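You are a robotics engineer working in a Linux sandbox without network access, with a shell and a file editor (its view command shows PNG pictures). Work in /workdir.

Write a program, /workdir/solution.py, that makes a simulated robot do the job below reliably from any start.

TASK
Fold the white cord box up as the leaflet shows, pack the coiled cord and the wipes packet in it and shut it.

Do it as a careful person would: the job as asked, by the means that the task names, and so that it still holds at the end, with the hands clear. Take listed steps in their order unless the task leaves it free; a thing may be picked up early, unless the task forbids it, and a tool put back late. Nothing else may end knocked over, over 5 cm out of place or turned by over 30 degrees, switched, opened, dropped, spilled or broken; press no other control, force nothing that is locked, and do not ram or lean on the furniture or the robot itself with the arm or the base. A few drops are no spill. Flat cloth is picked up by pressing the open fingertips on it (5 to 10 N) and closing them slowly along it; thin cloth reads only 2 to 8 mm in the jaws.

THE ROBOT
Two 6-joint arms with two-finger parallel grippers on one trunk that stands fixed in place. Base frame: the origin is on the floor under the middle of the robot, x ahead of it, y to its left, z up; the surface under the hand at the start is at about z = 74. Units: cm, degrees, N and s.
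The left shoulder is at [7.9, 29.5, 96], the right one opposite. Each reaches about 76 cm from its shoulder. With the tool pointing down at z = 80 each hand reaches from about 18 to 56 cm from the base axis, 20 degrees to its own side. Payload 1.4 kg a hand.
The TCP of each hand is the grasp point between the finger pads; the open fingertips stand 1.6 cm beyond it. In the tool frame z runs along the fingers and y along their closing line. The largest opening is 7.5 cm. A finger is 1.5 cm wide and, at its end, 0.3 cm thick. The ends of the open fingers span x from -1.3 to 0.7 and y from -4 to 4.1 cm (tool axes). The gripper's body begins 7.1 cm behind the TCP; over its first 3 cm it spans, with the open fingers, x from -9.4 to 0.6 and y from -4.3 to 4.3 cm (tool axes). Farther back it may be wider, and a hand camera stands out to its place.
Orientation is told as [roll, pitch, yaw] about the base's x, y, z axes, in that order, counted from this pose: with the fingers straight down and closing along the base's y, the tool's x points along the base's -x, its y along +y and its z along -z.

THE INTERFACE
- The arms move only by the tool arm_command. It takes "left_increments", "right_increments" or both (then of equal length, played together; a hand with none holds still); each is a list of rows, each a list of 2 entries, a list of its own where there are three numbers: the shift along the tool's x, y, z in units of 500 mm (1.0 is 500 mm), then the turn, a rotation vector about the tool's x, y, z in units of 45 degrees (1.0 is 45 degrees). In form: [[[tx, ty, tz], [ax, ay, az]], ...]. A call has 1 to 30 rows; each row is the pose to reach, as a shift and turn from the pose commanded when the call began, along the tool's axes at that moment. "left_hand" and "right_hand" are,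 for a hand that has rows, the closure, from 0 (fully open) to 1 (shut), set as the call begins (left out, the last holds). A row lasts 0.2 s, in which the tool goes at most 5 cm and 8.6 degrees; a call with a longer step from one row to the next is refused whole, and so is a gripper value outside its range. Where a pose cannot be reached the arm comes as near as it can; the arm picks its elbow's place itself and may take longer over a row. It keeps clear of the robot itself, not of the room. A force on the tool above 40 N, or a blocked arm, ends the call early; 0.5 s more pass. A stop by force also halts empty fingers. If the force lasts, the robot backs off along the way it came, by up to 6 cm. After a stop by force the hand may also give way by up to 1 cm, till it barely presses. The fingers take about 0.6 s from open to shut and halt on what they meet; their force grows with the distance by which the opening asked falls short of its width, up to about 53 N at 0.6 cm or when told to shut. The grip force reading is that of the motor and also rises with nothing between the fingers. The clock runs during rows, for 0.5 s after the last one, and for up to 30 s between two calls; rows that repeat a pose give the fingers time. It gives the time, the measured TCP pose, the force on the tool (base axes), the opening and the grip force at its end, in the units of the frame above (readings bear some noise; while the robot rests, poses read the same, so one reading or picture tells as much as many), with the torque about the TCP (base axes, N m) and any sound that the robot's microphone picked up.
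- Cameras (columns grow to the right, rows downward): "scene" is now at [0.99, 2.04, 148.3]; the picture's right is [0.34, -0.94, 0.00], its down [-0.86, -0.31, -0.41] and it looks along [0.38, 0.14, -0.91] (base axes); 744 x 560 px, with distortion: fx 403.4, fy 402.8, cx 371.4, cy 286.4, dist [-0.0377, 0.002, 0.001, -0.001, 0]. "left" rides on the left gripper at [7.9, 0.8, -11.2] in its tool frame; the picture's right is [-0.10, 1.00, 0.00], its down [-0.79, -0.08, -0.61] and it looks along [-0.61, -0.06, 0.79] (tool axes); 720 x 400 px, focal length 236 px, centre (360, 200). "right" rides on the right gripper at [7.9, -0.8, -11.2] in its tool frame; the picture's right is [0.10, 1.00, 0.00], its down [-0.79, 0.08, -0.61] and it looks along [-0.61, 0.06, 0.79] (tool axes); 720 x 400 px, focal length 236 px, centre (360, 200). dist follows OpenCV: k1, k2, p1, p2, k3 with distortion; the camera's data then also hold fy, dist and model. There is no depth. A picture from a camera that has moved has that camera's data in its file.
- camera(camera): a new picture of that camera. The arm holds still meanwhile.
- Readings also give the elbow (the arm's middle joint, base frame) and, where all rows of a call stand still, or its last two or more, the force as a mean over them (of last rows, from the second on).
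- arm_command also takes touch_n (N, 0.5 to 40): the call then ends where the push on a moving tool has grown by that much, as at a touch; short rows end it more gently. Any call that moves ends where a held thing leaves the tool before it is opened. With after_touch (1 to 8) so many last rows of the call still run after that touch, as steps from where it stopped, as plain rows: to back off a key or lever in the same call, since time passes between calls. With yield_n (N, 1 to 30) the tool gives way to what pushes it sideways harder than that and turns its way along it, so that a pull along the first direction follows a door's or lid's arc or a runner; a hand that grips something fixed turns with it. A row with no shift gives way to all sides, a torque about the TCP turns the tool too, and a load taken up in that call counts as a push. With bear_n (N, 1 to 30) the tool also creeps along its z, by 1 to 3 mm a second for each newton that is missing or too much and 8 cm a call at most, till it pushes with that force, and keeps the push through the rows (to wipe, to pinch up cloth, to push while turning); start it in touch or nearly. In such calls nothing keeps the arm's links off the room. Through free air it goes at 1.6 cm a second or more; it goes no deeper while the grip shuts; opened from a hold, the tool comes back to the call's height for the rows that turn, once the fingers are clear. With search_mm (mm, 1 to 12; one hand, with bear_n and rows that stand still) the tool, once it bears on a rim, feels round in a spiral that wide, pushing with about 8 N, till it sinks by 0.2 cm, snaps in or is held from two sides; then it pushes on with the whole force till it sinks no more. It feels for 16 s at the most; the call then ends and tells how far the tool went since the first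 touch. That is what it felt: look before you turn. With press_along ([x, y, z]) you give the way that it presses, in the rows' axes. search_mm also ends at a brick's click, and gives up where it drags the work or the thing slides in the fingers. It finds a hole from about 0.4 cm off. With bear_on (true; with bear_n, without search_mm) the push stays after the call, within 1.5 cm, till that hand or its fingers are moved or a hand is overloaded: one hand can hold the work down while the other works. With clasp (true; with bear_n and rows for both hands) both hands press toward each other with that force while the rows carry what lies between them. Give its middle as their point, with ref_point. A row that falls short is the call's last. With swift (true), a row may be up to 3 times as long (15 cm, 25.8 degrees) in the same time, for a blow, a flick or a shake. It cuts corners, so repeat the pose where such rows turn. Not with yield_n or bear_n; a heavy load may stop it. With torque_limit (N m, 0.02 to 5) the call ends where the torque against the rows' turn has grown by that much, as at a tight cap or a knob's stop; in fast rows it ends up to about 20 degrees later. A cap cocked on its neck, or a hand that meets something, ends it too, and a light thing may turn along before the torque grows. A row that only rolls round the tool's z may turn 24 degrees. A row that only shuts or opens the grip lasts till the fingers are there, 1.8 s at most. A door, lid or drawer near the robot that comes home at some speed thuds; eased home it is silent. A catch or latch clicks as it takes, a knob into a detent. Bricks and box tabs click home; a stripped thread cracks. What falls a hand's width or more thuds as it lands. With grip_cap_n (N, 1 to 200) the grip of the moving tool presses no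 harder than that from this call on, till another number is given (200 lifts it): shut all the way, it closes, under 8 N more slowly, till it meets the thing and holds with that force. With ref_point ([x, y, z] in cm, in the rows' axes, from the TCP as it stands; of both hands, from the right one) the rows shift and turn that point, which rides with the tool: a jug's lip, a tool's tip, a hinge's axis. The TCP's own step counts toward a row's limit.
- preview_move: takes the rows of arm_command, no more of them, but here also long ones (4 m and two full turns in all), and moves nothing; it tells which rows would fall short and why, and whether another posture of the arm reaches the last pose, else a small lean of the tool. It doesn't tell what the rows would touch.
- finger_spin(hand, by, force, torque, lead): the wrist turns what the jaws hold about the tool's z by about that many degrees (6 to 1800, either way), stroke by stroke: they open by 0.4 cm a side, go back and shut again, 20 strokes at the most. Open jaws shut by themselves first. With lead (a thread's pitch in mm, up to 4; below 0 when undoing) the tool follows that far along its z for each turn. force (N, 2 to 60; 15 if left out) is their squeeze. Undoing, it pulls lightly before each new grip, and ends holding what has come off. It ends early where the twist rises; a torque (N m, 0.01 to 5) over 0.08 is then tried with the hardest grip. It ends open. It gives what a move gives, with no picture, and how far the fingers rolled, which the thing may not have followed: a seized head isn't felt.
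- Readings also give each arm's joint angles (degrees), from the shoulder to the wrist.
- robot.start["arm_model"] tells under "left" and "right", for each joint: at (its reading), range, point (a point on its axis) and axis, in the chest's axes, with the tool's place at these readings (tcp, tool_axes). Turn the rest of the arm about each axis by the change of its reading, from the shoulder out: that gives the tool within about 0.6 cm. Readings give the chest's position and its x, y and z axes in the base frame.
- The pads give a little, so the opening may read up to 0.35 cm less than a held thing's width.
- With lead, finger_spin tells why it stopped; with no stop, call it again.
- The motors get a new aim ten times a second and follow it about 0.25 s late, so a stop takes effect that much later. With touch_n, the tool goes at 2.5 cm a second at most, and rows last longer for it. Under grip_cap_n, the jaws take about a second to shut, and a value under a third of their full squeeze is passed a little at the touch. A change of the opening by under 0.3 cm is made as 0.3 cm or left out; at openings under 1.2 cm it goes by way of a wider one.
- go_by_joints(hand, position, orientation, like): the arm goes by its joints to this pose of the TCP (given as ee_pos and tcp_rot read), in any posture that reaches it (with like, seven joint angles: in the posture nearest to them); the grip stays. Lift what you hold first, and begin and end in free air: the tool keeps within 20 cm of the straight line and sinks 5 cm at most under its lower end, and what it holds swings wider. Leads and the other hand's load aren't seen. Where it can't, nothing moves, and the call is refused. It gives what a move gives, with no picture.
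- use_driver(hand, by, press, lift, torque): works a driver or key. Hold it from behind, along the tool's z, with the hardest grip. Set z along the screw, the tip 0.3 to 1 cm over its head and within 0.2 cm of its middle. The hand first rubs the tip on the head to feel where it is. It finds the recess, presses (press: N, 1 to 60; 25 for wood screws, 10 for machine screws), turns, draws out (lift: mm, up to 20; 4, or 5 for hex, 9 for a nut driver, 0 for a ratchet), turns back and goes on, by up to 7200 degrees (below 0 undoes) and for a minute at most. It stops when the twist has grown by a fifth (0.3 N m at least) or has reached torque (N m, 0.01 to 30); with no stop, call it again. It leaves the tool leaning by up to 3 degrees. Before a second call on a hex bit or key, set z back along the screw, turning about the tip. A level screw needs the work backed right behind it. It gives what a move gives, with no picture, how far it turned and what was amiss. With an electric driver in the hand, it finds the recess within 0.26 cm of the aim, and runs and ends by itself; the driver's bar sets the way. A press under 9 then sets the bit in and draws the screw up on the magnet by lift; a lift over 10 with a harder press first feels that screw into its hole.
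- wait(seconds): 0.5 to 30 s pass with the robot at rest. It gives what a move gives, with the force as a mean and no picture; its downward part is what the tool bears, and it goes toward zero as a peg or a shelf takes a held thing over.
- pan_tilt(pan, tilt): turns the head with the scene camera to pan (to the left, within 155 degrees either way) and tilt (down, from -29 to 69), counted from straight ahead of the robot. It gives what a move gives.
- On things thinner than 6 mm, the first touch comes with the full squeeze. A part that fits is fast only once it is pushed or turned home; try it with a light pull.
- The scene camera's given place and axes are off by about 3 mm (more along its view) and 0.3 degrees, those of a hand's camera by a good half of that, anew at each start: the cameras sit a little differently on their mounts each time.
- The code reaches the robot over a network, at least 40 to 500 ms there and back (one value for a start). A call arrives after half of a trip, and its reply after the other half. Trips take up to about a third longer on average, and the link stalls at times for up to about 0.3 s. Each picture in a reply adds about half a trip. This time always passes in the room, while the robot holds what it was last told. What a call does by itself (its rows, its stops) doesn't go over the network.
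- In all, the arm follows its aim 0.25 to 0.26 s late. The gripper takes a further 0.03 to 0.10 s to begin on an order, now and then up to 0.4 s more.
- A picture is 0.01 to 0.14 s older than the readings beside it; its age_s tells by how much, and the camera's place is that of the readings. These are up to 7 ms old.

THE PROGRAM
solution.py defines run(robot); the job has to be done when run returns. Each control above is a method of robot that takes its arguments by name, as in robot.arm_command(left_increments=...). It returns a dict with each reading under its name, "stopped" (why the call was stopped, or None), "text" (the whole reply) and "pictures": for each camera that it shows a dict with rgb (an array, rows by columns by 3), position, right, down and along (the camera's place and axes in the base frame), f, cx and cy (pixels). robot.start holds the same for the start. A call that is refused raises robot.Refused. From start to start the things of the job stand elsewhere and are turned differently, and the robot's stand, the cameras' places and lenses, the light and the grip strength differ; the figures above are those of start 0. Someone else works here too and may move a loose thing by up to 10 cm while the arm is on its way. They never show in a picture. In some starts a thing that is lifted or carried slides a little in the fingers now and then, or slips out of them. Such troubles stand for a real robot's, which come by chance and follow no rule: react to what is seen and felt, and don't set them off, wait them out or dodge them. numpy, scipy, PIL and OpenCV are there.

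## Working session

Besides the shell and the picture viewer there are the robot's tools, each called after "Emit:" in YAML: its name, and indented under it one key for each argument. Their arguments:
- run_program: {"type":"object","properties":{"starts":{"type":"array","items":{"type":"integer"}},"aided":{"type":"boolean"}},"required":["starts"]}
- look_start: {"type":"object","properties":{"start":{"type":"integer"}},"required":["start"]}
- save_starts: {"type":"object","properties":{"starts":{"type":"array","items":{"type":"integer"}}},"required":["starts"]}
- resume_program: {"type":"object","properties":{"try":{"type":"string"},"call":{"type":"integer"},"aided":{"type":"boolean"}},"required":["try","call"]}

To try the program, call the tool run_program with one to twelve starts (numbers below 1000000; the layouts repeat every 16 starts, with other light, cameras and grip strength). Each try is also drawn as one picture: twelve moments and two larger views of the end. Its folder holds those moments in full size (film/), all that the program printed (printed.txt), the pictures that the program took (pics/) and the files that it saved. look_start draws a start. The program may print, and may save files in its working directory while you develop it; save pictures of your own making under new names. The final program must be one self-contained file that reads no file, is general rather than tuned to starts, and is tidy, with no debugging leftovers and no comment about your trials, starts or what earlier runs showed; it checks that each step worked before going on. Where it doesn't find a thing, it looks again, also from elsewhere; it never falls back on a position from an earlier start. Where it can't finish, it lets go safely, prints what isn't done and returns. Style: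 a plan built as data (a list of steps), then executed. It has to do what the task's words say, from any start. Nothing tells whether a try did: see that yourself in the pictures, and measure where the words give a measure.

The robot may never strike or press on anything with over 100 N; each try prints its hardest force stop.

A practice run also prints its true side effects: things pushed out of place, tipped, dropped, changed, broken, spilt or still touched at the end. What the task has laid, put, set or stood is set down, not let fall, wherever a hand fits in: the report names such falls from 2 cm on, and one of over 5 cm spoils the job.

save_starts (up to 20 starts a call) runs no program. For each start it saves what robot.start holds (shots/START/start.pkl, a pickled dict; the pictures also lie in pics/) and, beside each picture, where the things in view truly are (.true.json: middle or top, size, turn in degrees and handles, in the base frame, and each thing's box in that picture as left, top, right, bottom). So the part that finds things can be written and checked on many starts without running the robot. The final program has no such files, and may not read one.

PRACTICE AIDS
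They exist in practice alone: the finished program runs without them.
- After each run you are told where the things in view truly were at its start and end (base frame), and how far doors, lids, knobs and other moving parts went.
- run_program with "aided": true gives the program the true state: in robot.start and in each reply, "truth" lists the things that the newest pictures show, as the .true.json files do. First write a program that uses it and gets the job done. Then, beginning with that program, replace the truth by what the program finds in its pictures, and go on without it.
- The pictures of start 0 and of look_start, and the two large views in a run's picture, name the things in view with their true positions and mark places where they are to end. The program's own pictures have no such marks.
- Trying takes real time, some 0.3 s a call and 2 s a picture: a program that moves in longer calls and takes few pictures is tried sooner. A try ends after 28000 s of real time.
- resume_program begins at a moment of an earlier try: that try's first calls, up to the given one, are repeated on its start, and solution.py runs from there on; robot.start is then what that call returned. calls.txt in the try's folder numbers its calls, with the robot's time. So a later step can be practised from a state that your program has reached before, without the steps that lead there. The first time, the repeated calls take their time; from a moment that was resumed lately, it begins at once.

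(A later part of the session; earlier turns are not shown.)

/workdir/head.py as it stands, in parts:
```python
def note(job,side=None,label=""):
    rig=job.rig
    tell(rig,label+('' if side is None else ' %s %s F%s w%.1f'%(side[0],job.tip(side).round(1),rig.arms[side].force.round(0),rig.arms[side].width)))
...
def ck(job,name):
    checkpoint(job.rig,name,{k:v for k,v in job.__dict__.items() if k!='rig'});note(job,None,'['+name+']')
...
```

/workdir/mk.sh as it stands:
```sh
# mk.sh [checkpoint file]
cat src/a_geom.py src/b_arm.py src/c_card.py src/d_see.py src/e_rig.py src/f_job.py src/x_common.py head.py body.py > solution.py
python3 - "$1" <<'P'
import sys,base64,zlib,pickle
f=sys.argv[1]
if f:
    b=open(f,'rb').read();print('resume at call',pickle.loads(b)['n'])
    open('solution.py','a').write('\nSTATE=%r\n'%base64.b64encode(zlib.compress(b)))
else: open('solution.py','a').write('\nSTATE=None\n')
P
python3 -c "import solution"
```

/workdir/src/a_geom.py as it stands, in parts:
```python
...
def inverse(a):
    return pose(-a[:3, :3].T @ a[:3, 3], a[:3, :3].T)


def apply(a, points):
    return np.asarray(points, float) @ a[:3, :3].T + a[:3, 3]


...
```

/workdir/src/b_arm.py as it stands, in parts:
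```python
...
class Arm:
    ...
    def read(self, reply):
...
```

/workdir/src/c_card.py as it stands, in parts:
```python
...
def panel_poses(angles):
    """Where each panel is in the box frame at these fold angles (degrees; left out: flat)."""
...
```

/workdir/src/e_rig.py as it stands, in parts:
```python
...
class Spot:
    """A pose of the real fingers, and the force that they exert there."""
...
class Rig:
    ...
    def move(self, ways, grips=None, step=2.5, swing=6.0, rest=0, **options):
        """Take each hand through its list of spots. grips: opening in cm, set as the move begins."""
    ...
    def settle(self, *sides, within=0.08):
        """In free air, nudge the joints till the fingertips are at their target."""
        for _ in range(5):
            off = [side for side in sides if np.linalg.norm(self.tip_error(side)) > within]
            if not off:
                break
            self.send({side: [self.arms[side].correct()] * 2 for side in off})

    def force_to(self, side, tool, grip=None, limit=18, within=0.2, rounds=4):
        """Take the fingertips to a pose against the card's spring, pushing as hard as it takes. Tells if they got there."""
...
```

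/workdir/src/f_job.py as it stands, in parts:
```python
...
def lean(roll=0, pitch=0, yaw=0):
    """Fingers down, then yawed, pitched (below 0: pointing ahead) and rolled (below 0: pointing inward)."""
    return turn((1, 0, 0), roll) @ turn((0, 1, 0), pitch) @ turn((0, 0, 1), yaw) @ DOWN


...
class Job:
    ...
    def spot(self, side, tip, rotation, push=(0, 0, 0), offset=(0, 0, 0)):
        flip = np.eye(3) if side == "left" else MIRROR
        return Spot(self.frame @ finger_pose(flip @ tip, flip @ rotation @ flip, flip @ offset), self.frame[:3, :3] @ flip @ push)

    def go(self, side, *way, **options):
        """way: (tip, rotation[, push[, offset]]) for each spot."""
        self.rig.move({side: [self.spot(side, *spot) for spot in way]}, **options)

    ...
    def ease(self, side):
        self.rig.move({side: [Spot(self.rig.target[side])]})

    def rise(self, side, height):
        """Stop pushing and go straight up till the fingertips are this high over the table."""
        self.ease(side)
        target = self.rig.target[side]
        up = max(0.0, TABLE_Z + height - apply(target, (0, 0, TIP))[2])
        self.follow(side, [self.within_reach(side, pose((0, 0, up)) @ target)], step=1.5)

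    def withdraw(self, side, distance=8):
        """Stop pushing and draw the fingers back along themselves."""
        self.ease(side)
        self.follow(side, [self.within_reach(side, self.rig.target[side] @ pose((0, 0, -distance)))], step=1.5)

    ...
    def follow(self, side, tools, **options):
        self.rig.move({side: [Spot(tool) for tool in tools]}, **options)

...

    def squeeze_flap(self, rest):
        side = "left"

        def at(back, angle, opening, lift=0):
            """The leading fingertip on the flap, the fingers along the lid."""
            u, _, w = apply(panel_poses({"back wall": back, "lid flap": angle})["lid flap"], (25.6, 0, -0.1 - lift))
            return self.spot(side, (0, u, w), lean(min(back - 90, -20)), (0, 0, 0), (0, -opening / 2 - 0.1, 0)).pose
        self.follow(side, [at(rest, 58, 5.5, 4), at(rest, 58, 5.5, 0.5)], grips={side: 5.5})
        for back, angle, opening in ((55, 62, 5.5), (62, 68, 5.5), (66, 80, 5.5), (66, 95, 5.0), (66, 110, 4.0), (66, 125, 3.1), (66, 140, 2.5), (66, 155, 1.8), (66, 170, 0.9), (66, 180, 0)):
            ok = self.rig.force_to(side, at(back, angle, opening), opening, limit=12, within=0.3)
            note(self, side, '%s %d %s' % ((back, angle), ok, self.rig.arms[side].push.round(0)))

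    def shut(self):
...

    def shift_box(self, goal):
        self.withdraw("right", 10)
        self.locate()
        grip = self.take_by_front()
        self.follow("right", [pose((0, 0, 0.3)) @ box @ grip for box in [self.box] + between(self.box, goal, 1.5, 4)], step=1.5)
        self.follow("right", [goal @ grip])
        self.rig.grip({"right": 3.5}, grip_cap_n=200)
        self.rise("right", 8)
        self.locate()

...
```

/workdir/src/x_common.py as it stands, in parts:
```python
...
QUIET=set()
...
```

Emit:
resume_program:
  try: "051_start4"
  call: 441
  aided: true

```text
start 4: the program ran to its end; ended at 901 s after 100 calls; force stops 0; side effects: cord box lid is still touched; picture: runs/052_start4/film.png
truly, at the start (base frame, cm): white cord box middle [37.6, 4.7, 74.1], turned -91.0 degrees; coiled cord middle [48.0, 26.0, 74.8], turned 103.0 degrees; white cord box inside top [37.8, 4.7, 74.3], turned -91.0 degrees; wipes packet middle [33.4, -21.0, 74.8], turned 142.0 degrees; white cord box right front ear middle [28.6, -6.0, 74.1], turned to -0.0 degrees (shut 90.0, open 0.0); white cord box right side middle [37.5, -6.1, 74.1], turned to -0.0 degrees (shut 90.0, open 0.0); white cord box right back ear middle [46.0, -6.1, 74.1], turned to 0.0 degrees (shut 90.0, open 0.0); white cord box front wall middle [29.0, 4.8, 74.1], turned to -0.0 degrees (shut 90.0, open 0.0); white cord box left front ear middle [28.9, 15.5, 74.1], turned to -0.0 degrees (shut 90.0, open 0.0); white cord box wall top middle [26.3, 4.8, 74.1], turned to -0.0 degrees (shut 90.0, open 0.0); white cord box inner wall middle [23.6, 4.8, 74.1], turned to 0.0 degrees (shut 90.0, open 0.0); white cord box left side middle [37.7, 15.5, 74.1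], turned to -0.0 degrees (shut 90.0, open 0.0); white cord box back wall middle [46.2, 4.6, 74.1], turned to -0.0 degrees (shut 90.0, open 0.0); white cord box right lid wing middle [54.5, -5.2, 74.1], turned to 0.0 degrees (shut 90.0, open 0.0); white cord box left back ear middle [46.3, 15.3, 74.1], turned to 0.0 degrees (shut 90.0, open 0.0); white cord box lid middle [54.3, 4.5, 74.1], turned to -0.0 degrees (shut 90.0, open 0.0)
truly, at the end (base frame, cm): white cord box middle [32.6, 2.9, 74.1], turned 0.0 degrees; coiled cord middle [47.7, 42.6, 74.8], turned 100.0 degrees; white cord box inside top [32.6, 3.0, 74.3], turned 0.0 degrees; wipes packet middle [51.4, -22.1, 74.8], turned 179.0 degrees; white cord box lid flap middle [32.6, -1.1, 82.3], turned to 103.3 degrees (shut 90.0, open 0.0); white cord box wall top middle [32.6, -3.1, 78.9], turned to 81.0 degrees (shut 90.0, open 0.0); white cord box lid middle [32.6, 4.5, 81.5], turned to 68.5 degrees (shut 90.0, open 0.0); white cord box inner wall middle [32.6, -2.7, 76.6], turned to 98.0 degrees (shut 90.0, open 0.0); white cord box front wall middle [32.6, -3.4, 76.5], turned to 89.5 degrees (shut 90.0, open 0.0); white cord box left front ear middle [27.1, -3.1, 76.5], turned to 89.6 degrees (shut 90.0, open 0.0); white cord box left lid wing middle [24.6, 3.5, 80.1], turned to 89.3 degrees (shut 90.0, open 0.0); white cord box right front ear middle [38.1, -3.1, 76.5], turned to 89.6 degrees (shut 90.0, open 0.0); white cord box right lid wing middle [40.6, 3.4, 80.1], turned to 87.6 degrees (shut 90.0, open 0.0); white cord box left side middle [24.2, 2.9, 76.5], turned to 89.2 degrees (shut 90.0, open 0.0); white cord box right side middle [41.0, 2.9, 76.5], turned to 89.2 degrees (shut 90.0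, open 0.0); white cord box back wall middle [32.6, 9.4, 76.5], turned to 84.1 degrees (shut 90.0, open 0.0)
truly, parts that move: white cord box right front ear turns from 90 (shut) to 0 (open) degrees: -0 at the start, -0 to 89.6 on the way, 89.6 at the end; white cord box right side turns from 90 (shut) to 0 (open) degrees: -0 at the start, -0 to 89.2 on the way, 89.2 at the end; white cord box right back ear turns from 90 (shut) to 0 (open) degrees: 0 at the start, 0 to 91.1 on the way, 91.1 at the end; white cord box front wall turns from 90 (shut) to 0 (open) degrees: -0 at the start, -0 to 89.7 on the way, 89.5 at the end; white cord box left front ear turns from 90 (shut) to 0 (open) degrees: -0 at the start, -0 to 89.7 on the way, 89.6 at the end; white cord box wall top turns from 90 (shut) to 0 (open) degrees: -0 at the start, -0 to 81.3 on the way, 81 at the end; white cord box inner wall turns from 90 (shut) to 0 (open) degrees: 0 at the start, 0 to 99.2 on the way, 98 at the end; white cord box left side turns from 90 (shut) to 0 (open) degrees: -0 at the start, -0 to 89.2 on the way, 89.2 at the end
 11.3 13. ] F[ 2. -0.  4.] w1.6 | B64 D4 Lw89 P149 | 32.5 2.9 74.1 y90.1 t0
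(66, 170) 1 [ 1. -3. -2.] l [-0.1 11.6 12.3] F[-0.  1.  6.] w0.9 | B62 D3 Lw89 Rw87 P167 | 32.5 2.9 74.1 y90.1 t0
(66, 180) 1 [ 1. -3. -2.] l [-0.  11.5 12.3] F[-2.  3.  7.] w0.6 | B63 D4 Lw89 Rw87 P172 | 32.5 2.9 74.1 y90.1 t0
[sq] | B63 D4 Lw89 Rw87 P172 | 32.5 2.9 74.1 y90.1 t0
stop l [-0.  11.6 12.3] F[ 1. -0.  5.] w0.6 | B62 D6 Lw89 Rw87 P172 | 32.5 2.9 74.1 y90.0 t0
(75, 6) l [ 0.   8.4 13.2] F[-4.  4.  1.] w0.6 | B74 D7 Lw89 Rw87 P172 | 32.4 2.8 74.2 y89.6 t0
(85, 10) l [ 0.   5.4 13.4] F[-4.  4.  2.] w0.6 | B86 D9 Lw89 Rw87 P172 | 32.5 2.8 74.2 y90.0 t0
(90, 15) l [-0.   3.6 13.2] F[-4.  6.  1.] w0.6 | B91 D15 Lw89 Rw87 P172 | 32.5 2.8 74.2 y90.0 t0
(90, 25) l [-0.   2.2 12.8] F[-5.  8.  2.] w0.6 | B91 D25 Lw89 Rw87 P172 | 32.5 2.8 74.2 y89.8 t0
(32, 8.3, 22, 2.0) 1 [-0. -1. -3.] l [-0.   1.1 11.7] F[-2.  4.  4.] w1.9 | B91 D29 Lw89 Rw87 P153 | 32.4 2.8 74.1 y90.0 t0
   STOP 510 stopped in row 1 (left hand): the held thing left the tool; the commanded pose is now the measured one
(38, 8.0, 16, 3.6) 0 [ 0. -4.  1.] l [ 0.  -1.2 10.6] F[ 2. -1. -1.] w3.6 | B91 D40 Lw89 Rw87 P132 | 32.5 2.8 74.6 y89.2 t4
(44, 7.6, 10, 4.6) 1 [ 0.  1. -2.] l [ 0.2 -1.3 10.2] F[ 2. -3.  2.] w4.6 | B91 D44 Lw89 Rw87 P109 | 32.6 3.0 74.1 y90.0 t0
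(52, 7.3, 5, 4.6) 0 [-0. -3. -1.] l [-0.1 -1.8  9. ] F[ 6. -4.  0.] w4.6 | B91 D52 Lw89 Rw87 P115 | 32.6 2.9 74.2 y90.0 t1
(60, 7, 0, 4.3) 0 [0. 1. 1.] l [ 0.  -2.3  8.5] F[ 3. -6. -0.] w4.2 | B91 D61 Lw89 Rw87 P108 | 32.6 2.9 74.1 y90.0 t0
(67, 7, 3, 4.3) 1 [ 1.  1. -3.] l [ 0.1 -2.4  7.8] F[-4.  4.  3.] w4.2 | B88 D68 Lw89 Rw87 P108 | 32.6 2.9 74.1 y90.0 t0
(74, 7, 8, 4.3) 1 [ 1.  1. -3.] l [ 0.  -2.7  6.5] F[-6.  6.  2.] w4.2 | B88 D77 Lw89 Rw87 P108 | 32.6 2.9 74.1 y90.0 t0
(78, 7, 4, 6) 1 [-0. -1.  1.] l [-0.1 -3.6  6.3] F[ 4. -3. -0.] w6.0 | B91 D77 Lw89 Rw87 P103 | 32.6 2.9 74.1 y90.0 t0
(84, 7, 0, 7) 0 [ 0.  0. -1.] l [-0.  -4.5  5.7] F[ 3. -5.  0.] w7.0 | B91 D85 Lw89 Rw87 P103 | 32.6 2.9 74.1 y90.0 t0
(91, 7, 0, 7) 1 [ 1.  1. -2.] l [-0.  -4.5  4.9] F[-0. -1.  5.] w7.0 | B90 D90 Lw89 Rw88 P103 | 32.6 2.9 74.1 y90.0 t0
[down] | B90 D90 Lw89 Rw88 P103 | 32.6 2.9 74.1 y89.8 t0
85 l [-0.  -4.5  5.7] F[-1. -1. -2.] w7.0 | B90 D85 Lw89 Rw88 P103 | 32.6 2.9 74.1 y89.8 t0
75 l [-0.1 -4.2  6.8] F[-1.  0. -3.] w7.0 | B88 D78 Lw89 Rw88 P103 | 32.6 2.9 74.1 y89.8 t0
60 l [ 0.  -3.7  8.7] F[ 4. -7. -1.] w7.0 | B84 D68 Lw89 Rw88 P103 | 32.6 2.9 74.1 y90.0 t0
```

```bash
cd /workdir && cat runs/052_start4/printed.txt | head -40; ls runs/052_start4 runs/052_start4/film
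```

```text
took r [0.5 5.9 2.2] F[0. 1. 1.] w0.9 | B41 P50 | 37.9 -6.0 74.2 y91.6 t0
[moved] | B41 P50 | 32.5 2.9 74.1 y89.8 t0
(55, 62) 1 [-1.  0. -1.] l [ 0.3 16.8 14.8] F[ 1.  2. -2.] w5.5 | B56 P50 | 32.5 2.9 74.1 y89.8 t0
(62, 68) 1 [ 1. -2. -3.] l [-0.1 14.6 15.8] F[ 0.  2. -3.] w5.5 | B63 D3 P51 | 32.5 2.9 74.1 y89.8 t0
(66, 80) 1 [-1.  1. -0.] l [ 0.2 13.1 15.8] F[ 0.  1. -2.] w5.5 | B67 D4 P62 | 32.5 2.9 74.1 y89.8 t0
(66, 95) 1 [-1. -1. -1.] l [-0.  12.4 15.1] F[0. 1. 5.] w5.0 | B66 D5 P82 | 32.5 2.9 74.1 y90.0 t0
(66, 110) 1 [-1. -1. -1.] l [-0.  11.8 14.8] F[0. 3. 6.] w4.0 | B65 D7 P94 | 32.5 2.9 74.1 y90.0 t0
(66, 125) 1 [-0. -2. -4.] l [-0.1 11.2 13.8] F[-0.  2.  5.] w3.1 | B63 D6 Lw89 P122 | 32.5 2.9 74.1 y90.1 t0
(66, 140) 0 [-0.  2.  3.] l [-0.1 11.2 13.1] F[ 0. -0.  1.] w2.5 | B61 D5 Lw89 P135 | 32.5 2.9 74.1 y90.1 t0
(66, 155) 1 [-0.  2.  3.] l [-0.1 11.3 13. ] F[ 2. -0.  4.] w1.6 | B64 D4 Lw89 P149 | 32.5 2.9 74.1 y90.1 t0
(66, 170) 1 [ 1. -3. -2.] l [-0.1 11.6 12.3] F[-0.  1.  6.] w0.9 | B62 D3 Lw89 Rw87 P167 | 32.5 2.9 74.1 y90.1 t0
(66, 180) 1 [ 1. -3. -2.] l [-0.  11.5 12.3] F[-2.  3.  7.] w0.6 | B63 D4 Lw89 Rw87 P172 | 32.5 2.9 74.1 y90.1 t0
[sq] | B63 D4 Lw89 Rw87 P172 | 32.5 2.9 74.1 y90.1 t0
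stop l [-0.  11.6 12.3] F[ 1. -0.  5.] w0.6 | B62 D6 Lw89 Rw87 P172 | 32.5 2.9 74.1 y90.0 t0
(75, 6) l [ 0.   8.4 13.2] F[-4.  4.  1.] w0.6 | B74 D7 Lw89 Rw87 P172 | 32.4 2.8 74.2 y89.6 t0
(85, 10) l [ 0.   5.4 13.4] F[-4.  4.  2.] w0.6 | B86 D9 Lw89 Rw87 P172 | 32.5 2.8 74.2 y90.0 t0
(90, 15) l [-0.   3.6 13.2] F[-4.  6.  1.] w0.6 | B91 D15 Lw89 Rw87 P172 | 32.5 2.8 74.2 y90.0 t0
(90, 25) l [-0.   2.2 12.8] F[-5.  8.  2.] w0.6 | B91 D25 Lw89 Rw87 P172 | 32.5 2.8 74.2 y89.8 t0
(32, 8.3, 22, 2.0) 1 [-0. -1. -3.] l [-0.   1.1 11.7] F[-2.  4.  4.] w1.9 | B91 D29 Lw89 Rw87 P153 | 32.4 2.8 74.1 y90.0 t0
   STOP 510 stopped in row 1 (left hand): the held thing left the tool; the commanded pose is now the measured one
(38, 8.0, 16, 3.6) 0 [ 0. -4.  1.] l [ 0.  -1.2 10.6] F[ 2. -1. -1.] w3.6 | B91 D40 Lw89 Rw87 P132 | 32.5 2.8 74.6 y89.2 t4
(44, 7.6, 10, 4.6) 1 [ 0.  1. -2.] l [ 0.2 -1.3 10.2] F[ 2. -3.  2.] w4.6 | B91 D44 Lw89 Rw87 P109 | 32.6 3.0 74.1 y90.0 t0
(52, 7.3, 5, 4.6) 0 [-0. -3. -1.] l [-0.1 -1.8  9. ] F[ 6. -4.  0.] w4.6 | B91 D52 Lw89 Rw87 P115 | 32.6 2.9 74.2 y90.0 t1
(60, 7, 0, 4.3) 0 [0. 1. 1.] l [ 0.  -2.3  8.5] F[ 3. -6. -0.] w4.2 | B91 D61 Lw89 Rw87 P108 | 32.6 2.9 74.1 y90.0 t0
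(67, 7, 3, 4.3) 1 [ 1.  1. -3.] l [ 0.1 -2.4  7.8] F[-4.  4.  3.] w4.2 | B88 D68 Lw89 Rw87 P108 | 32.6 2.9 74.1 y90.0 t0
(74, 7, 8, 4.3) 1 [ 1.  1. -3.] l [ 0.  -2.7  6.5] F[-6.  6.  2.] w4.2 | B88 D77 Lw89 Rw87 P108 | 32.6 2.9 74.1 y90.0 t0
(78, 7, 4, 6) 1 [-0. -1.  1.] l [-0.1 -3.6  6.3] F[ 4. -3. -0.] w6.0 | B91 D77 Lw89 Rw87 P103 | 32.6 2.9 74.1 y90.0 t0
(84, 7, 0, 7) 0 [ 0.  0. -1.] l [-0.  -4.5  5.7] F[ 3. -5.  0.] w7.0 | B91 D85 Lw89 Rw87 P103 | 32.6 2.9 74.1 y90.0 t0
(91, 7, 0, 7) 1 [ 1.  1. -2.] l [-0.  -4.5  4.9] F[-0. -1.  5.] w7.0 | B90 D90 Lw89 Rw88 P103 | 32.6 2.9 74.1 y90.0 t0
[down] | B90 D90 Lw89 Rw88 P103 | 32.6 2.9 74.1 y89.8 t0
85 l [-0.  -4.5  5.7] F[-1. -1. -2.] w7.0 | B90 D85 Lw89 Rw88 P103 | 32.6 2.9 74.1 y89.8 t0
75 l [-0.1 -4.2  6.8] F[-1.  0. -3.] w7.0 | B88 D78 Lw89 Rw88 P103 | 32.6 2.9 74.1 y89.8 t0
60 l [ 0.  -3.7  8.7] F[ 4. -7. -1.] w7.0 | B84 D68 Lw89 Rw88 P103 | 32.6 2.9 74.1 y90.0 t0
runs/052_start4:
calls.txt
ck_down.pkl
ck_moved.pkl
ck_sq.pkl
film
film.png
pics
printed.txt
solution.py

runs/052_start4/film:
00_753s.png
01_753s.png
02_792s.png
03_792s.png
04_813s.png
05_813s.png
06_822s.png
07_822s.png
08_867s.png
09_867s.png
10_901s.png
11_901s.png
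```

View /workdir/runs/052_start4/film.png

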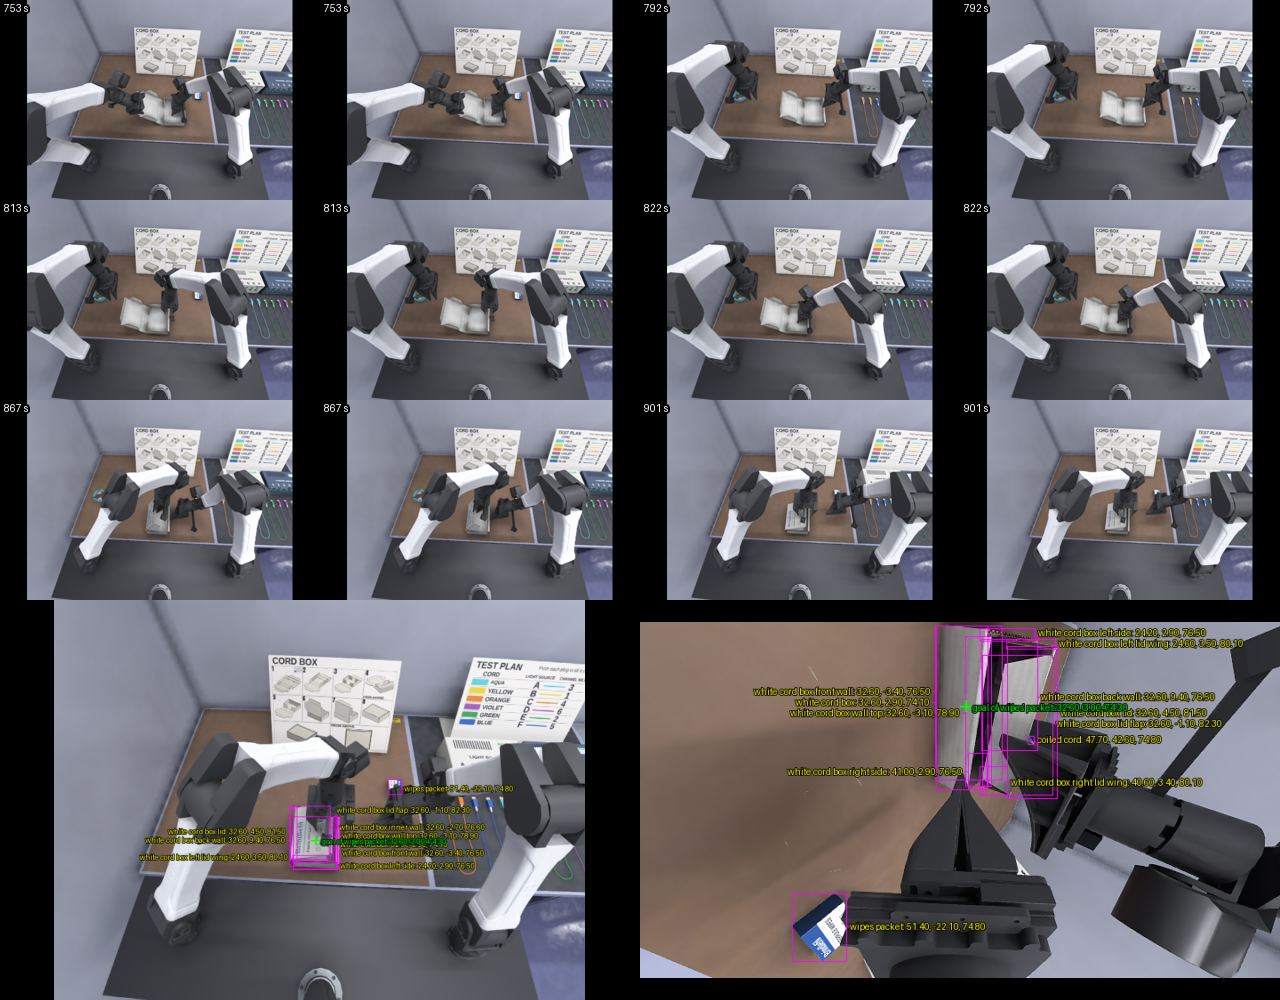

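```bash
cd /workdir && cat > body.py <<'E'
def exp(job):
    QUIET.update(['left back ear','right back ear','left front ear','right front ear'])
    self=job;side='left'
    QUIET.update(['left side','right side','front wall','wall top','inner wall'])
    def at(back, angle, radius, roll, opening):
        u, _, w = apply(panel_poses({"back wall": back, "lid": angle})["lid"], (10.92 + radius, 0, -0.05))
        return self.spot(side, (0, u, w), lean(roll), (0, 0, 0), (0, opening / 2, 0)).pose
    for f in (4,8,12,18):
        self.rig.move({side:[Spot(at(90,91,7,0,7),(0,0,-f))]},rest=3)
        note(self,side,'f%d'%f)
    self.ease(side)
    for angle in (88,84,78):
        self.follow(side, [at(90, angle, 7, 0, 7)], step=0.5)
        note(self, side, str(angle))
    self.follow(side,[at(90,75,10.5,0,0)],grips={side:0})
    for f in (0,4,8,12,18):
        self.rig.move({side:[Spot(at(90,91,10.5,0,0),(0,0,-f))]},rest=3,step=0.5)
        note(self,side,'f%d'%f)
    self.ease(side)
    for angle in (88,84,78,50):
        self.follow(side, [at(90, angle, 10.5, 0, 0)], step=0.5)
        note(self, side, str(angle))
    self.rise(side,20);self.locate();note(self)
E
sh mk.sh runs/052_start4/ck_down.pkl
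```

```text
resume at call 537
```

Emit:
resume_program:
  try: "052_start4"
  call: 537
  aided: true

```text
start 4: the program ran to its end; ended at 930 s after 23 calls; force stops 0; side effects: none; picture: runs/053_start4/film.png
truly, at the start (base frame, cm): white cord box middle [37.6, 4.7, 74.1], turned -91.0 degrees; coiled cord middle [48.0, 26.0, 74.8], turned 103.0 degrees; white cord box inside top [37.8, 4.7, 74.3], turned -91.0 degrees; wipes packet middle [33.4, -21.0, 74.8], turned 142.0 degrees; white cord box right front ear middle [28.6, -6.0, 74.1], turned to -0.0 degrees (shut 90.0, open 0.0); white cord box right side middle [37.5, -6.1, 74.1], turned to -0.0 degrees (shut 90.0, open 0.0); white cord box right back ear middle [46.0, -6.1, 74.1], turned to 0.0 degrees (shut 90.0, open 0.0); white cord box front wall middle [29.0, 4.8, 74.1], turned to -0.0 degrees (shut 90.0, open 0.0); white cord box left front ear middle [28.9, 15.5, 74.1], turned to -0.0 degrees (shut 90.0, open 0.0); white cord box wall top middle [26.3, 4.8, 74.1], turned to -0.0 degrees (shut 90.0, open 0.0); white cord box inner wall middle [23.6, 4.8, 74.1], turned to 0.0 degrees (shut 90.0, open 0.0); white cord box left side middle [37.7, 15.5, 74.1], turned to -0.0 degrees (shut 90.0, open 0.0); white cord box back wall middle [46.2, 4.6, 74.1], turned to -0.0 degrees (shut 90.0, open 0.0); white cord box right lid wing middle [54.5, -5.2, 74.1], turned to 0.0 degrees (shut 90.0, open 0.0); white cord box left back ear middle [46.3, 15.3, 74.1], turned to 0.0 degrees (shut 90.0, open 0.0); white cord box lid middle [54.3, 4.5, 74.1], turned to -0.0 degrees (shut 90.0, open 0.0)
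truly, at the end (base frame, cm): white cord box middle [32.5, 3.4, 74.1], turned 0.0 degrees; coiled cord middle [47.7, 42.6, 74.8], turned 100.0 degrees; white cord box inside top [32.5, 3.5, 74.3], turned 0.0 degrees; wipes packet middle [51.4, -22.1, 74.8], turned 179.0 degrees; white cord box lid flap middle [32.5, 7.3, 87.7], turned to 103.3 degrees (shut 90.0, open 0.0); white cord box wall top middle [32.5, -2.6, 78.9], turned to 81.1 degrees (shut 90.0, open 0.0); white cord box front wall middle [32.5, -2.9, 76.5], turned to 89.5 degrees (shut 90.0, open 0.0); white cord box inner wall middle [32.5, -2.2, 76.6], turned to 98.0 degrees (shut 90.0, open 0.0); white cord box left front ear middle [27.0, -2.6, 76.5], turned to 89.6 degrees (shut 90.0, open 0.0); white cord box lid middle [32.5, 10.7, 83.3], turned to 57.2 degrees (shut 90.0, open 0.0); white cord box left lid wing middle [24.6, 9.0, 83.0], turned to 89.3 degrees (shut 90.0, open 0.0); white cord box right lid wing middle [40.6, 9.0, 83.0], turned to 87.8 degrees (shut 90.0, open 0.0); white cord box right side middle [40.9, 3.4, 76.5], turned to 89.9 degrees (shut 90.0, open 0.0); white cord box left side middle [24.1, 3.4, 76.5], turned to 89.9 degrees (shut 90.0, open 0.0); white cord box left back ear middle [26.8, 9.3, 76.5], turned to 89.0 degrees (shut 90.0, open 0.0); white cord box right back ear middle [38.3, 9.3, 76.5], turned to 88.8 degrees (shut 90.0, open 0.0)
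truly, parts that move: white cord box right front ear turns from 90 (shut) to 0 (open) degrees: -0 at the start, -0 to -0 on the way, -0 at the end; white cord box right side turns from 90 (shut) to 0 (open) degrees: -0 at the start, -0 to 89.9 on the way, 89.9 at the end; white cord box right back ear turns from 90 (shut) to 0 (open) degrees: 0 at the start, 0 to 91.1 on the way, 88.8 at the end; white cord box front wall turns from 90 (shut) to 0 (open) degrees: -0 at the start, -0 to 89.7 on the way, 89.5 at the end; white cord box left front ear turns from 90 (shut) to 0 (open) degrees: -0 at the start, -0 to 89.7 on the way, 89.6 at the end; white cord box wall top turns from 90 (shut) to 0 (open) degrees: -0 at the start, -0 to 81.3 on the way, 81.1 at the end; white cord box inner wall turns from 90 (shut) to 0 (open) degrees: 0 at the start, 0 to 99.2 on the way, 98 at the end; white cord box left side turns from 90 (shut) to 0 (open) degrees: -0 at the start, -0 to 89.9 on the way, 89.9 at the end
f4 l [-0.1 -4.5  4.5] F[-1. -0.  5.] w7.0 | B90 D93 Lw89 Rw88 P103 | 32.6 2.9 74.1 y89.8 t0
f8 l [-0.1 -4.4  4.4] F[0. 0. 9.] w7.0 | B90 D94 Lw89 Rw88 P103 | 32.6 2.9 74.1 y89.8 t0
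f12 l [-0.1 -4.4  4.3] F[-2.  0. 13.] w7.0 | B90 D94 Lw89 Rw88 P103 | 32.6 2.9 74.1 y89.8 t0
f18 l [-0.1 -4.3  4.2] F[-2.  1. 18.] w7.0 | B89 D95 Lw89 Rw88 P103 | 32.6 3.0 74.1 y89.8 t0
88 l [-0.1 -4.4  5. ] F[-1.  0. -2.] w7.0 | B89 D92 Lw89 Rw88 P103 | 32.6 3.0 74.1 y89.8 t0
84 l [-0.  -4.4  5.8] F[-1. -0. -3.] w7.0 | B88 D86 Lw89 Rw88 P103 | 32.6 3.0 74.1 y89.8 t0
78 l [ 0.2 -4.6  6.7] F[ 2. -3. -2.] w7.0 | B86 D82 Lw89 Rw88 P103 | 32.6 3.0 74.1 y89.8 t0
f0 l [-0.  -4.8  5. ] F[1. 0. 4.] w0.0 | B87 D92 Lw89 Rw88 P103 | 32.5 3.2 74.1 y90.0 t0
f4 l [-0.1 -4.7  4.2] F[ 1. -0.  3.] w0.0 | B88 D96 Lw89 Rw88 P103 | 32.5 3.2 74.1 y90.0 t0
f8 l [-0.1 -4.7  4.1] F[ 2. -1.  8.] w0.0 | B88 D96 Lw89 Rw88 P103 | 32.5 3.2 74.1 y90.0 t0
f12 l [-0.1 -4.7  4. ] F[-1.  1. 11.] w0.0 | B88 D96 Lw89 Rw88 P104 | 32.5 3.2 74.1 y90.0 t0
f18 l [-0.1 -4.7  3.9] F[ 3. -2. 17.] w0.0 | B88 D96 Lw89 Rw88 P105 | 32.5 3.2 74.1 y90.0 t0
88 l [-0.1 -4.8  5.3] F[-0.  0. -4.] w0.0 | B87 D92 Lw89 Rw88 P103 | 32.5 3.2 74.1 y89.8 t0
84 l [-0.1 -4.7  6.1] F[-0.  0. -3.] w0.0 | B87 D88 Lw89 Rw88 P103 | 32.5 3.3 74.1 y90.0 t0
78 l [-0.1 -4.5  7.1] F[-1. -1. -3.] w0.0 | B86 D83 Lw89 Rw88 P103 | 32.5 3.3 74.1 y90.0 t0
50 l [-0.2 -2.  11.7] F[ 3. -4. -2.] w0.0 | B82 D63 Lw89 Rw88 P103 | 32.5 3.4 74.1 y90.0 t0
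 | D57 Lw89 Rw88 P103 | 32.5 3.4 74.1 y90.0 t0
```

```bash
cd /workdir && python3 - <<'E'
s=open('src/f_job.py').read()
a=s.index('    def squeeze_flap(self');b=s.index('    def shift_box(self')
new='''    def shut(self, rest):
        side = "left"
        self.go("right", ((-3.5, 7, 9), lean(-58)), ((-3.5, 5.85, 6), lean(-58)), grips={"right": 0})
        self.rig.settle("right", within=0.15)
        self.go("right", ((-3.5, 5.85, 5.1), lean(-58)), ((-3.5, 5.85, 5.1), lean(-58), (0, 0, -8)), step=0.4)
        note(self, "right", 'holder')

        def at(back, lid, flap, roll, reach, lift=0):
            """The leading fingertip on the flap, and the opening at which the other one is on the lid."""
            poses = panel_poses({"back wall": back, "lid": lid, "lid flap": flap})
            point = apply(poses["lid flap"], (22.5 + reach, 0, -lift))
            across = np.array([np.cos(np.radians(roll)), 0, np.sin(np.radians(roll))])
            inside = apply(inverse(poses["lid"]), point)[2]
            opening = min(6, inside / -(poses["lid"][:3, 2] @ across) + 0.1) if flap > 90 else 5.5
            return self.spot(side, (0, point[0], point[2]), lean(roll), (0, 0, 0), (0, -opening / 2, 0)).pose, opening
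        self.follow(side, [at(rest, 0, 58, -45, 3.1, 4)[0], at(rest, 0, 58, -45, 3.1, 0.5)[0]], grips={side: 5.5})
        for state in ((55, 0, 62, -35, 3.1), (62, 3, 64, -28, 3.1), (68, 4, 75, -24, 3.1), (72, 5, 92, -22, 3.0), (80, 7, 100, -20, 2.9),
                      (89, 12, 103, -15, 2.8), (90, 24, 105, -10, 2.7), (90, 36, 106, -5, 2.6), (90, 48, 108, 0, 2.4),
                      (90, 58, 110, 5, 2.2), (90, 66, 112, 8, 2.0), (90, 72, 110, 10, 1.8), (90, 76, 105, 10, 1.6)):
            ok = self.rig.force_to(side, *at(*state), limit=10, within=0.25)
            note(self, side, '%s %d %s' % (state[:3], ok, self.rig.arms[side].push.round(0)))
        ck(self, 'in')
        self.withdraw("right", 8)

        def on_lid(angle, radius=7, opening=7):
            u, _, w = apply(panel_poses({"back wall": 90, "lid": angle})["lid"], (10.92 + radius, 0, -0.05))
            return self.spot(side, (0, u, w), lean(), (0, 0, 0), (0, opening / 2, 0)).pose
        self.follow(side, [on_lid(77)], grips={side: 7}, step=0.3)
        for angle in (84, 91):
            ok = self.rig.force_to(side, on_lid(angle), limit=10, within=0.25)
            note(self, side, '%s %d %s' % (angle, ok, self.rig.arms[side].push.round(0)))
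        self.rig.move({side: [Spot(on_lid(92), (0, 0, -4))]})
        ck(self, 'down')
        self.ease(side)
        for angle in (85, 70):
            self.follow(side, [on_lid(angle)], step=0.5)
            note(self, side, str(angle))

'''
open('src/f_job.py','w').write(s[:a]+new+s[b:])
E
cat > body.py <<'E'
def exp(job):
    QUIET.update(['left back ear','right back ear','left front ear','right front ear'])
    self=job;side='left'
    QUIET.update(['left side','right side','front wall','wall top','inner wall'])
    job.shut(41)
    self.rise(side,20);self.locate();note(self)
    self.rig.robot.wait(seconds=30);self.locate();note(self)
E
sh mk.sh runs/052_start4/ck_moved.pkl
```

```text
resume at call 464
```

Emit:
resume_program:
  try: "052_start4"
  call: 464
  aided: true

```text
start 4: the program ran to its end; ended at 917 s after 65 calls; force stops 0; side effects: none; picture: runs/054_start4/film.png
truly, at the start (base frame, cm): white cord box middle [37.6, 4.7, 74.1], turned -91.0 degrees; coiled cord middle [48.0, 26.0, 74.8], turned 103.0 degrees; white cord box inside top [37.8, 4.7, 74.3], turned -91.0 degrees; wipes packet middle [33.4, -21.0, 74.8], turned 142.0 degrees; white cord box right front ear middle [28.6, -6.0, 74.1], turned to -0.0 degrees (shut 90.0, open 0.0); white cord box right side middle [37.5, -6.1, 74.1], turned to -0.0 degrees (shut 90.0, open 0.0); white cord box right back ear middle [46.0, -6.1, 74.1], turned to 0.0 degrees (shut 90.0, open 0.0); white cord box front wall middle [29.0, 4.8, 74.1], turned to -0.0 degrees (shut 90.0, open 0.0); white cord box left front ear middle [28.9, 15.5, 74.1], turned to -0.0 degrees (shut 90.0, open 0.0); white cord box wall top middle [26.3, 4.8, 74.1], turned to -0.0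 degrees (shut 90.0, open 0.0); white cord box inner wall middle [23.6, 4.8, 74.1], turned to 0.0 degrees (shut 90.0, open 0.0); white cord box left side middle [37.7, 15.5, 74.1], turned to -0.0 degrees (shut 90.0, open 0.0); white cord box back wall middle [46.2, 4.6, 74.1], turned to -0.0 degrees (shut 90.0, open 0.0); white cord box right lid wing middle [54.5, -5.2, 74.1], turned to 0.0 degrees (shut 90.0, open 0.0); white cord box left back ear middle [46.3, 15.3, 74.1], turned to 0.0 degrees (shut 90.0, open 0.0); white cord box lid middle [54.3, 4.5, 74.1], turned to -0.0 degrees (shut 90.0, open 0.0)
truly, at the end (base frame, cm): white cord box middle [32.4, 3.3, 74.1], turned 0.0 degrees; coiled cord middle [47.7, 42.6, 74.8], turned 100.0 degrees; white cord box inside top [32.4, 3.5, 74.3], turned 0.0 degrees; wipes packet middle [51.4, -22.1, 74.8], turned 179.0 degrees; white cord box wall top middle [32.4, -2.7, 78.9], turned to 81.9 degrees (shut 90.0, open 0.0); white cord box lid flap middle [32.4, 8.5, 90.2], turned to 43.2 degrees (shut 90.0, open 0.0); white cord box front wall middle [32.4, -3.0, 76.5], turned to 89.4 degrees (shut 90.0, open 0.0); white cord box left front ear middle [26.9, -2.7, 76.6], turned to 89.6 degrees (shut 90.0, open 0.0); white cord box inner wall middle [32.4, -2.3, 76.6], turned to 97.2 degrees (shut 90.0, open 0.0); white cord box lid middle [32.4, 11.3, 83.5], turned to 50.8 degrees (shut 90.0, open 0.0); white cord box left side middle [24.0, 3.3, 76.5], turned to 88.9 degrees (shut 90.0, open 0.0); white cord box left lid wing middle [24.4, 9.5, 83.4], turned to 89.3 degrees (shut 90.0, open 0.0); white cord box right lid wing middle [40.4, 9.5, 83.4], turned to 87.5 degrees (shut 90.0, open 0.0); white cord box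 right side middle [40.9, 3.3, 76.5], turned to 88.9 degrees (shut 90.0, open 0.0); white cord box left back ear middle [26.6, 9.2, 76.5], turned to 89.6 degrees (shut 90.0, open 0.0); white cord box right back ear middle [38.2, 9.3, 76.5], turned to 89.0 degrees (shut 90.0, open 0.0)
truly, parts that move: white cord box right front ear turns from 90 (shut) to 0 (open) degrees: -0 at the start, -0 to -0 on the way, -0 at the end; white cord box right side turns from 90 (shut) to 0 (open) degrees: -0 at the start, -0 to 89 on the way, 88.9 at the end; white cord box right back ear turns from 90 (shut) to 0 (open) degrees: 0 at the start, 0 to 91.1 on the way, 89 at the end; white cord box front wall turns from 90 (shut) to 0 (open) degrees: -0 at the start, -0 to 89.8 on the way, 89.4 at the end; white cord box left front ear turns from 90 (shut) to 0 (open) degrees: -0 at the start, -0 to 90.1 on the way, 89.6 at the end; white cord box wall top turns from 90 (shut) to 0 (open) degrees: -0 at the start, -0 to 81.9 on the way, 81.9 at the end; white cord box inner wall turns from 90 (shut) to 0 (open) degrees: 0 at the start, 0 to 99.2 on the way, 97.2 at the end; white cord box left side turns from 90 (shut) to 0 (open) degrees: -0 at the start, -0 to 89 on the way, 88.9 at the end
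holder r [-3.9  6.1  4.9] F[ 1. -2. 11.] w0.0 | B41 Rw87 P50 | 32.5 2.9 74.1 y89.8 t0
(55, 0, 62) 1 [-1. -0. -1.] l [ 0.2 16.6 14.8] F[ 0.  1. -3.] w5.5 | B56 Lw89 Rw87 P50 | 32.5 3.0 74.1 y89.8 t0
(62, 3, 64) 1 [ 1. -1. -1.] l [-0.2 14.  16. ] F[ 0.  2. -2.] w5.5 | B65 D3 Lw89 Rw87 P50 | 32.5 3.0 74.1 y89.8 t0
(68, 4, 75) 1 [ 1. -1. -1.] l [ 0.1 11.4 16. ] F[-6.  3.  1.] w5.5 | B71 D5 Lw89 Rw87 P63 | 32.5 3.0 74.1 y89.8 t0
(72, 5, 92) 1 [-0.  1. -2.] l [ 0.2  8.8 15.9] F[-7.  2.  1.] w3.3 | B75 D6 Lw89 Rw87 P81 | 32.5 3.0 74.1 y89.8 t0
(80, 7, 100) 1 [-0. -0. -3.] l [ 0.2  6.2 15.6] F[-3.  4.  3.] w3.3 | B82 D9 Lw89 Rw87 P88 | 32.5 3.0 74.1 y89.8 t0
(89, 12, 103) 1 [-1.  1. -3.] l [ 0.1  2.9 14.8] F[-4.  3.  3.] w3.3 | B91 D14 Lw89 Rw87 P91 | 32.5 3.0 74.1 y89.8 t0
(90, 24, 105) 1 [-1.  2. -3.] l [ 0.1  0.9 13.6] F[-1.  2.  2.] w3.3 | B90 D26 Lw89 Rw87 P94 | 32.5 3.0 74.1 y89.8 t0
(90, 36, 106) 1 [-1.  2. -3.] l [-0.  -0.4 12. ] F[-5.  4.  2.] w3.6 | B88 D40 Lw89 Rw87 P97 | 32.5 3.0 74.1 y89.9 t0
(90, 48, 108) 1 [-1. -0. -4.] l [ 0.  -1.4 10.3] F[-4.  6.  4.] w3.7 | B80 D60 Lw89 Rw87 P92 | 32.5 3.0 74.1 y89.8 t0
(90, 58, 110) 1 [0. 4. 3.] l [-0.  -2.4  9.2] F[-2. -0. -0.] w3.7 | B84 D68 Lw89 Rw87 P78 | 32.5 3.0 74.1 y90.0 t0
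(90, 66, 112) 1 [-0.  3. -4.] l [-0.  -2.6  7.9] F[ 1. -1.  5.] w4.0 | B85 D73 Lw89 Rw87 P86 | 32.5 3.0 74.1 y90.0 t0
(90, 72, 110) 1 [ 0.  2. -9.] l [-0.  -2.8  7.2] F[-4.  5. 10.] w4.1 | B85 D75 Lw89 Rw87 P88 | 32.5 3.0 74.1 y90.0 t0
(90, 76, 105) 0 [ -0.   0. -10.] l [ 0. -3.  7.] F[ 2.  0. 14.] w4.4 | B85 D75 Lw89 Rw87 P87 | 32.5 3.0 74.1 y90.0 t0
[in] | B85 D75 Lw89 Rw87 P87 | 32.5 3.0 74.1 y90.0 t0
84 0 [ 1. -3. -1.] l [-0.1 -4.   5.6] F[-3.  6.  3.] w7.0 | B90 D84 Lw89 Rw87 P46 | 32.4 3.5 74.1 y90.0 t0
91 0 [ 1. -5. -9.] l [-0.1 -4.1  5.2] F[-1.  5. 12.] w7.0 | B91 D86 Lw89 Rw88 P24 | 32.4 3.5 74.1 y90.0 t0
[down] | B90 D86 Lw89 Rw88 P22 | 32.4 3.5 74.1 y90.0 t0
85 l [-0.1 -4.   5.9] F[-1.  2. -1.] w7.0 | B90 D83 Lw89 Rw88 P38 | 32.4 3.5 74.1 y90.0 t0
70 l [ 0.1 -3.7  7.5] F[ 1. -2. -2.] w7.0 | B87 D74 Lw89 Rw88 P40 | 32.4 3.5 74.1 y90.0 t0
 | D51 Lw89 Rw88 P43 | 32.4 3.3 74.1 y90.0 t0
 | D51 Lw89 Rw88 P43 | 32.4 3.3 74.1 y90.0 t0
```

```bash
cd /workdir && python3 - <<'E'
s=open('src/f_job.py').read()
a=s.index('        def at(back, lid, flap, roll, reach, lift=0):');b=s.index('    def shift_box(self')
new='''        def at(back, lid, flap, roll, lift=-0.35):
            """The leading fingertip on the flap, and the opening at which the other one is on the lid."""
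            poses = panel_poses({"back wall": back, "lid": lid, "lid flap": flap})
            point = apply(poses["lid flap"], (25.6, 0, -lift))
            across = np.array([np.cos(np.radians(roll)), 0, np.sin(np.radians(roll))])
            inside = apply(inverse(poses["lid"]), point)[2]
            opening = min(6, inside / -(poses["lid"][:3, 2] @ across)) if flap > 90 else 5.5
            return self.spot(side, (0, point[0], point[2]), lean(roll), (0, 0, 0), (0, -opening / 2, 0)).pose, opening
        self.follow(side, [at(rest, 0, 58, -45, 4)[0], at(rest, 0, 58, -45, 0.5)[0]], grips={side: 5.5})
        for state in ((55, 0, 55, -35), (62, 3, 60, -28), (68, 4, 72, -24), (72, 5, 88, -22), (80, 7, 97, -20),
                      (89, 12, 100, -14), (90, 24, 102, -6), (90, 36, 104, 2), (90, 48, 106, 9),
                      (90, 58, 108, 14), (89, 66, 110, 16), (88, 72, 108, 16)):
            tool, opening = at(*state)
            ok = self.rig.force_to(side, tool, opening, limit=10, within=0.25)
            note(self, side, '%s %d %s' % (state[:3], ok, self.rig.arms[side].push.round(0)))
        ck(self, 'in')

        def on_lid(angle, radius, roll):
            u, _, w = apply(panel_poses({"back wall": 90, "lid": angle})["lid"], (10.92 + radius, 0, 0))
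            return self.spot(side, (0, u, w), lean(roll), (0, 0, 0), (0, opening / 2, 0)).pose
        for state in ((76, 6.5, 6), (81, 7.0, -2), (86, 7.4, -8), (91, 7.5, -12)):
            ok = self.rig.force_to(side, on_lid(*state), limit=10, within=0.25)
            note(self, side, '%s %d %s' % (state, ok, self.rig.arms[side].push.round(0)))
            if state[0] == 81:
                self.withdraw("right", 8)
        self.rig.move({side: [Spot(on_lid(*state), (0, 0, -5))]})
        ck(self, 'down')
        self.ease(side)
        for angle in (85, 70):
            self.follow(side, [on_lid(angle, 7.5, -12)], step=0.5)
            note(self, side, str(angle))

'''
open('src/f_job.py','w').write(s[:a]+new+s[b:])
E
sh mk.sh runs/052_start4/ck_moved.pkl
```

```text
resume at call 464
```

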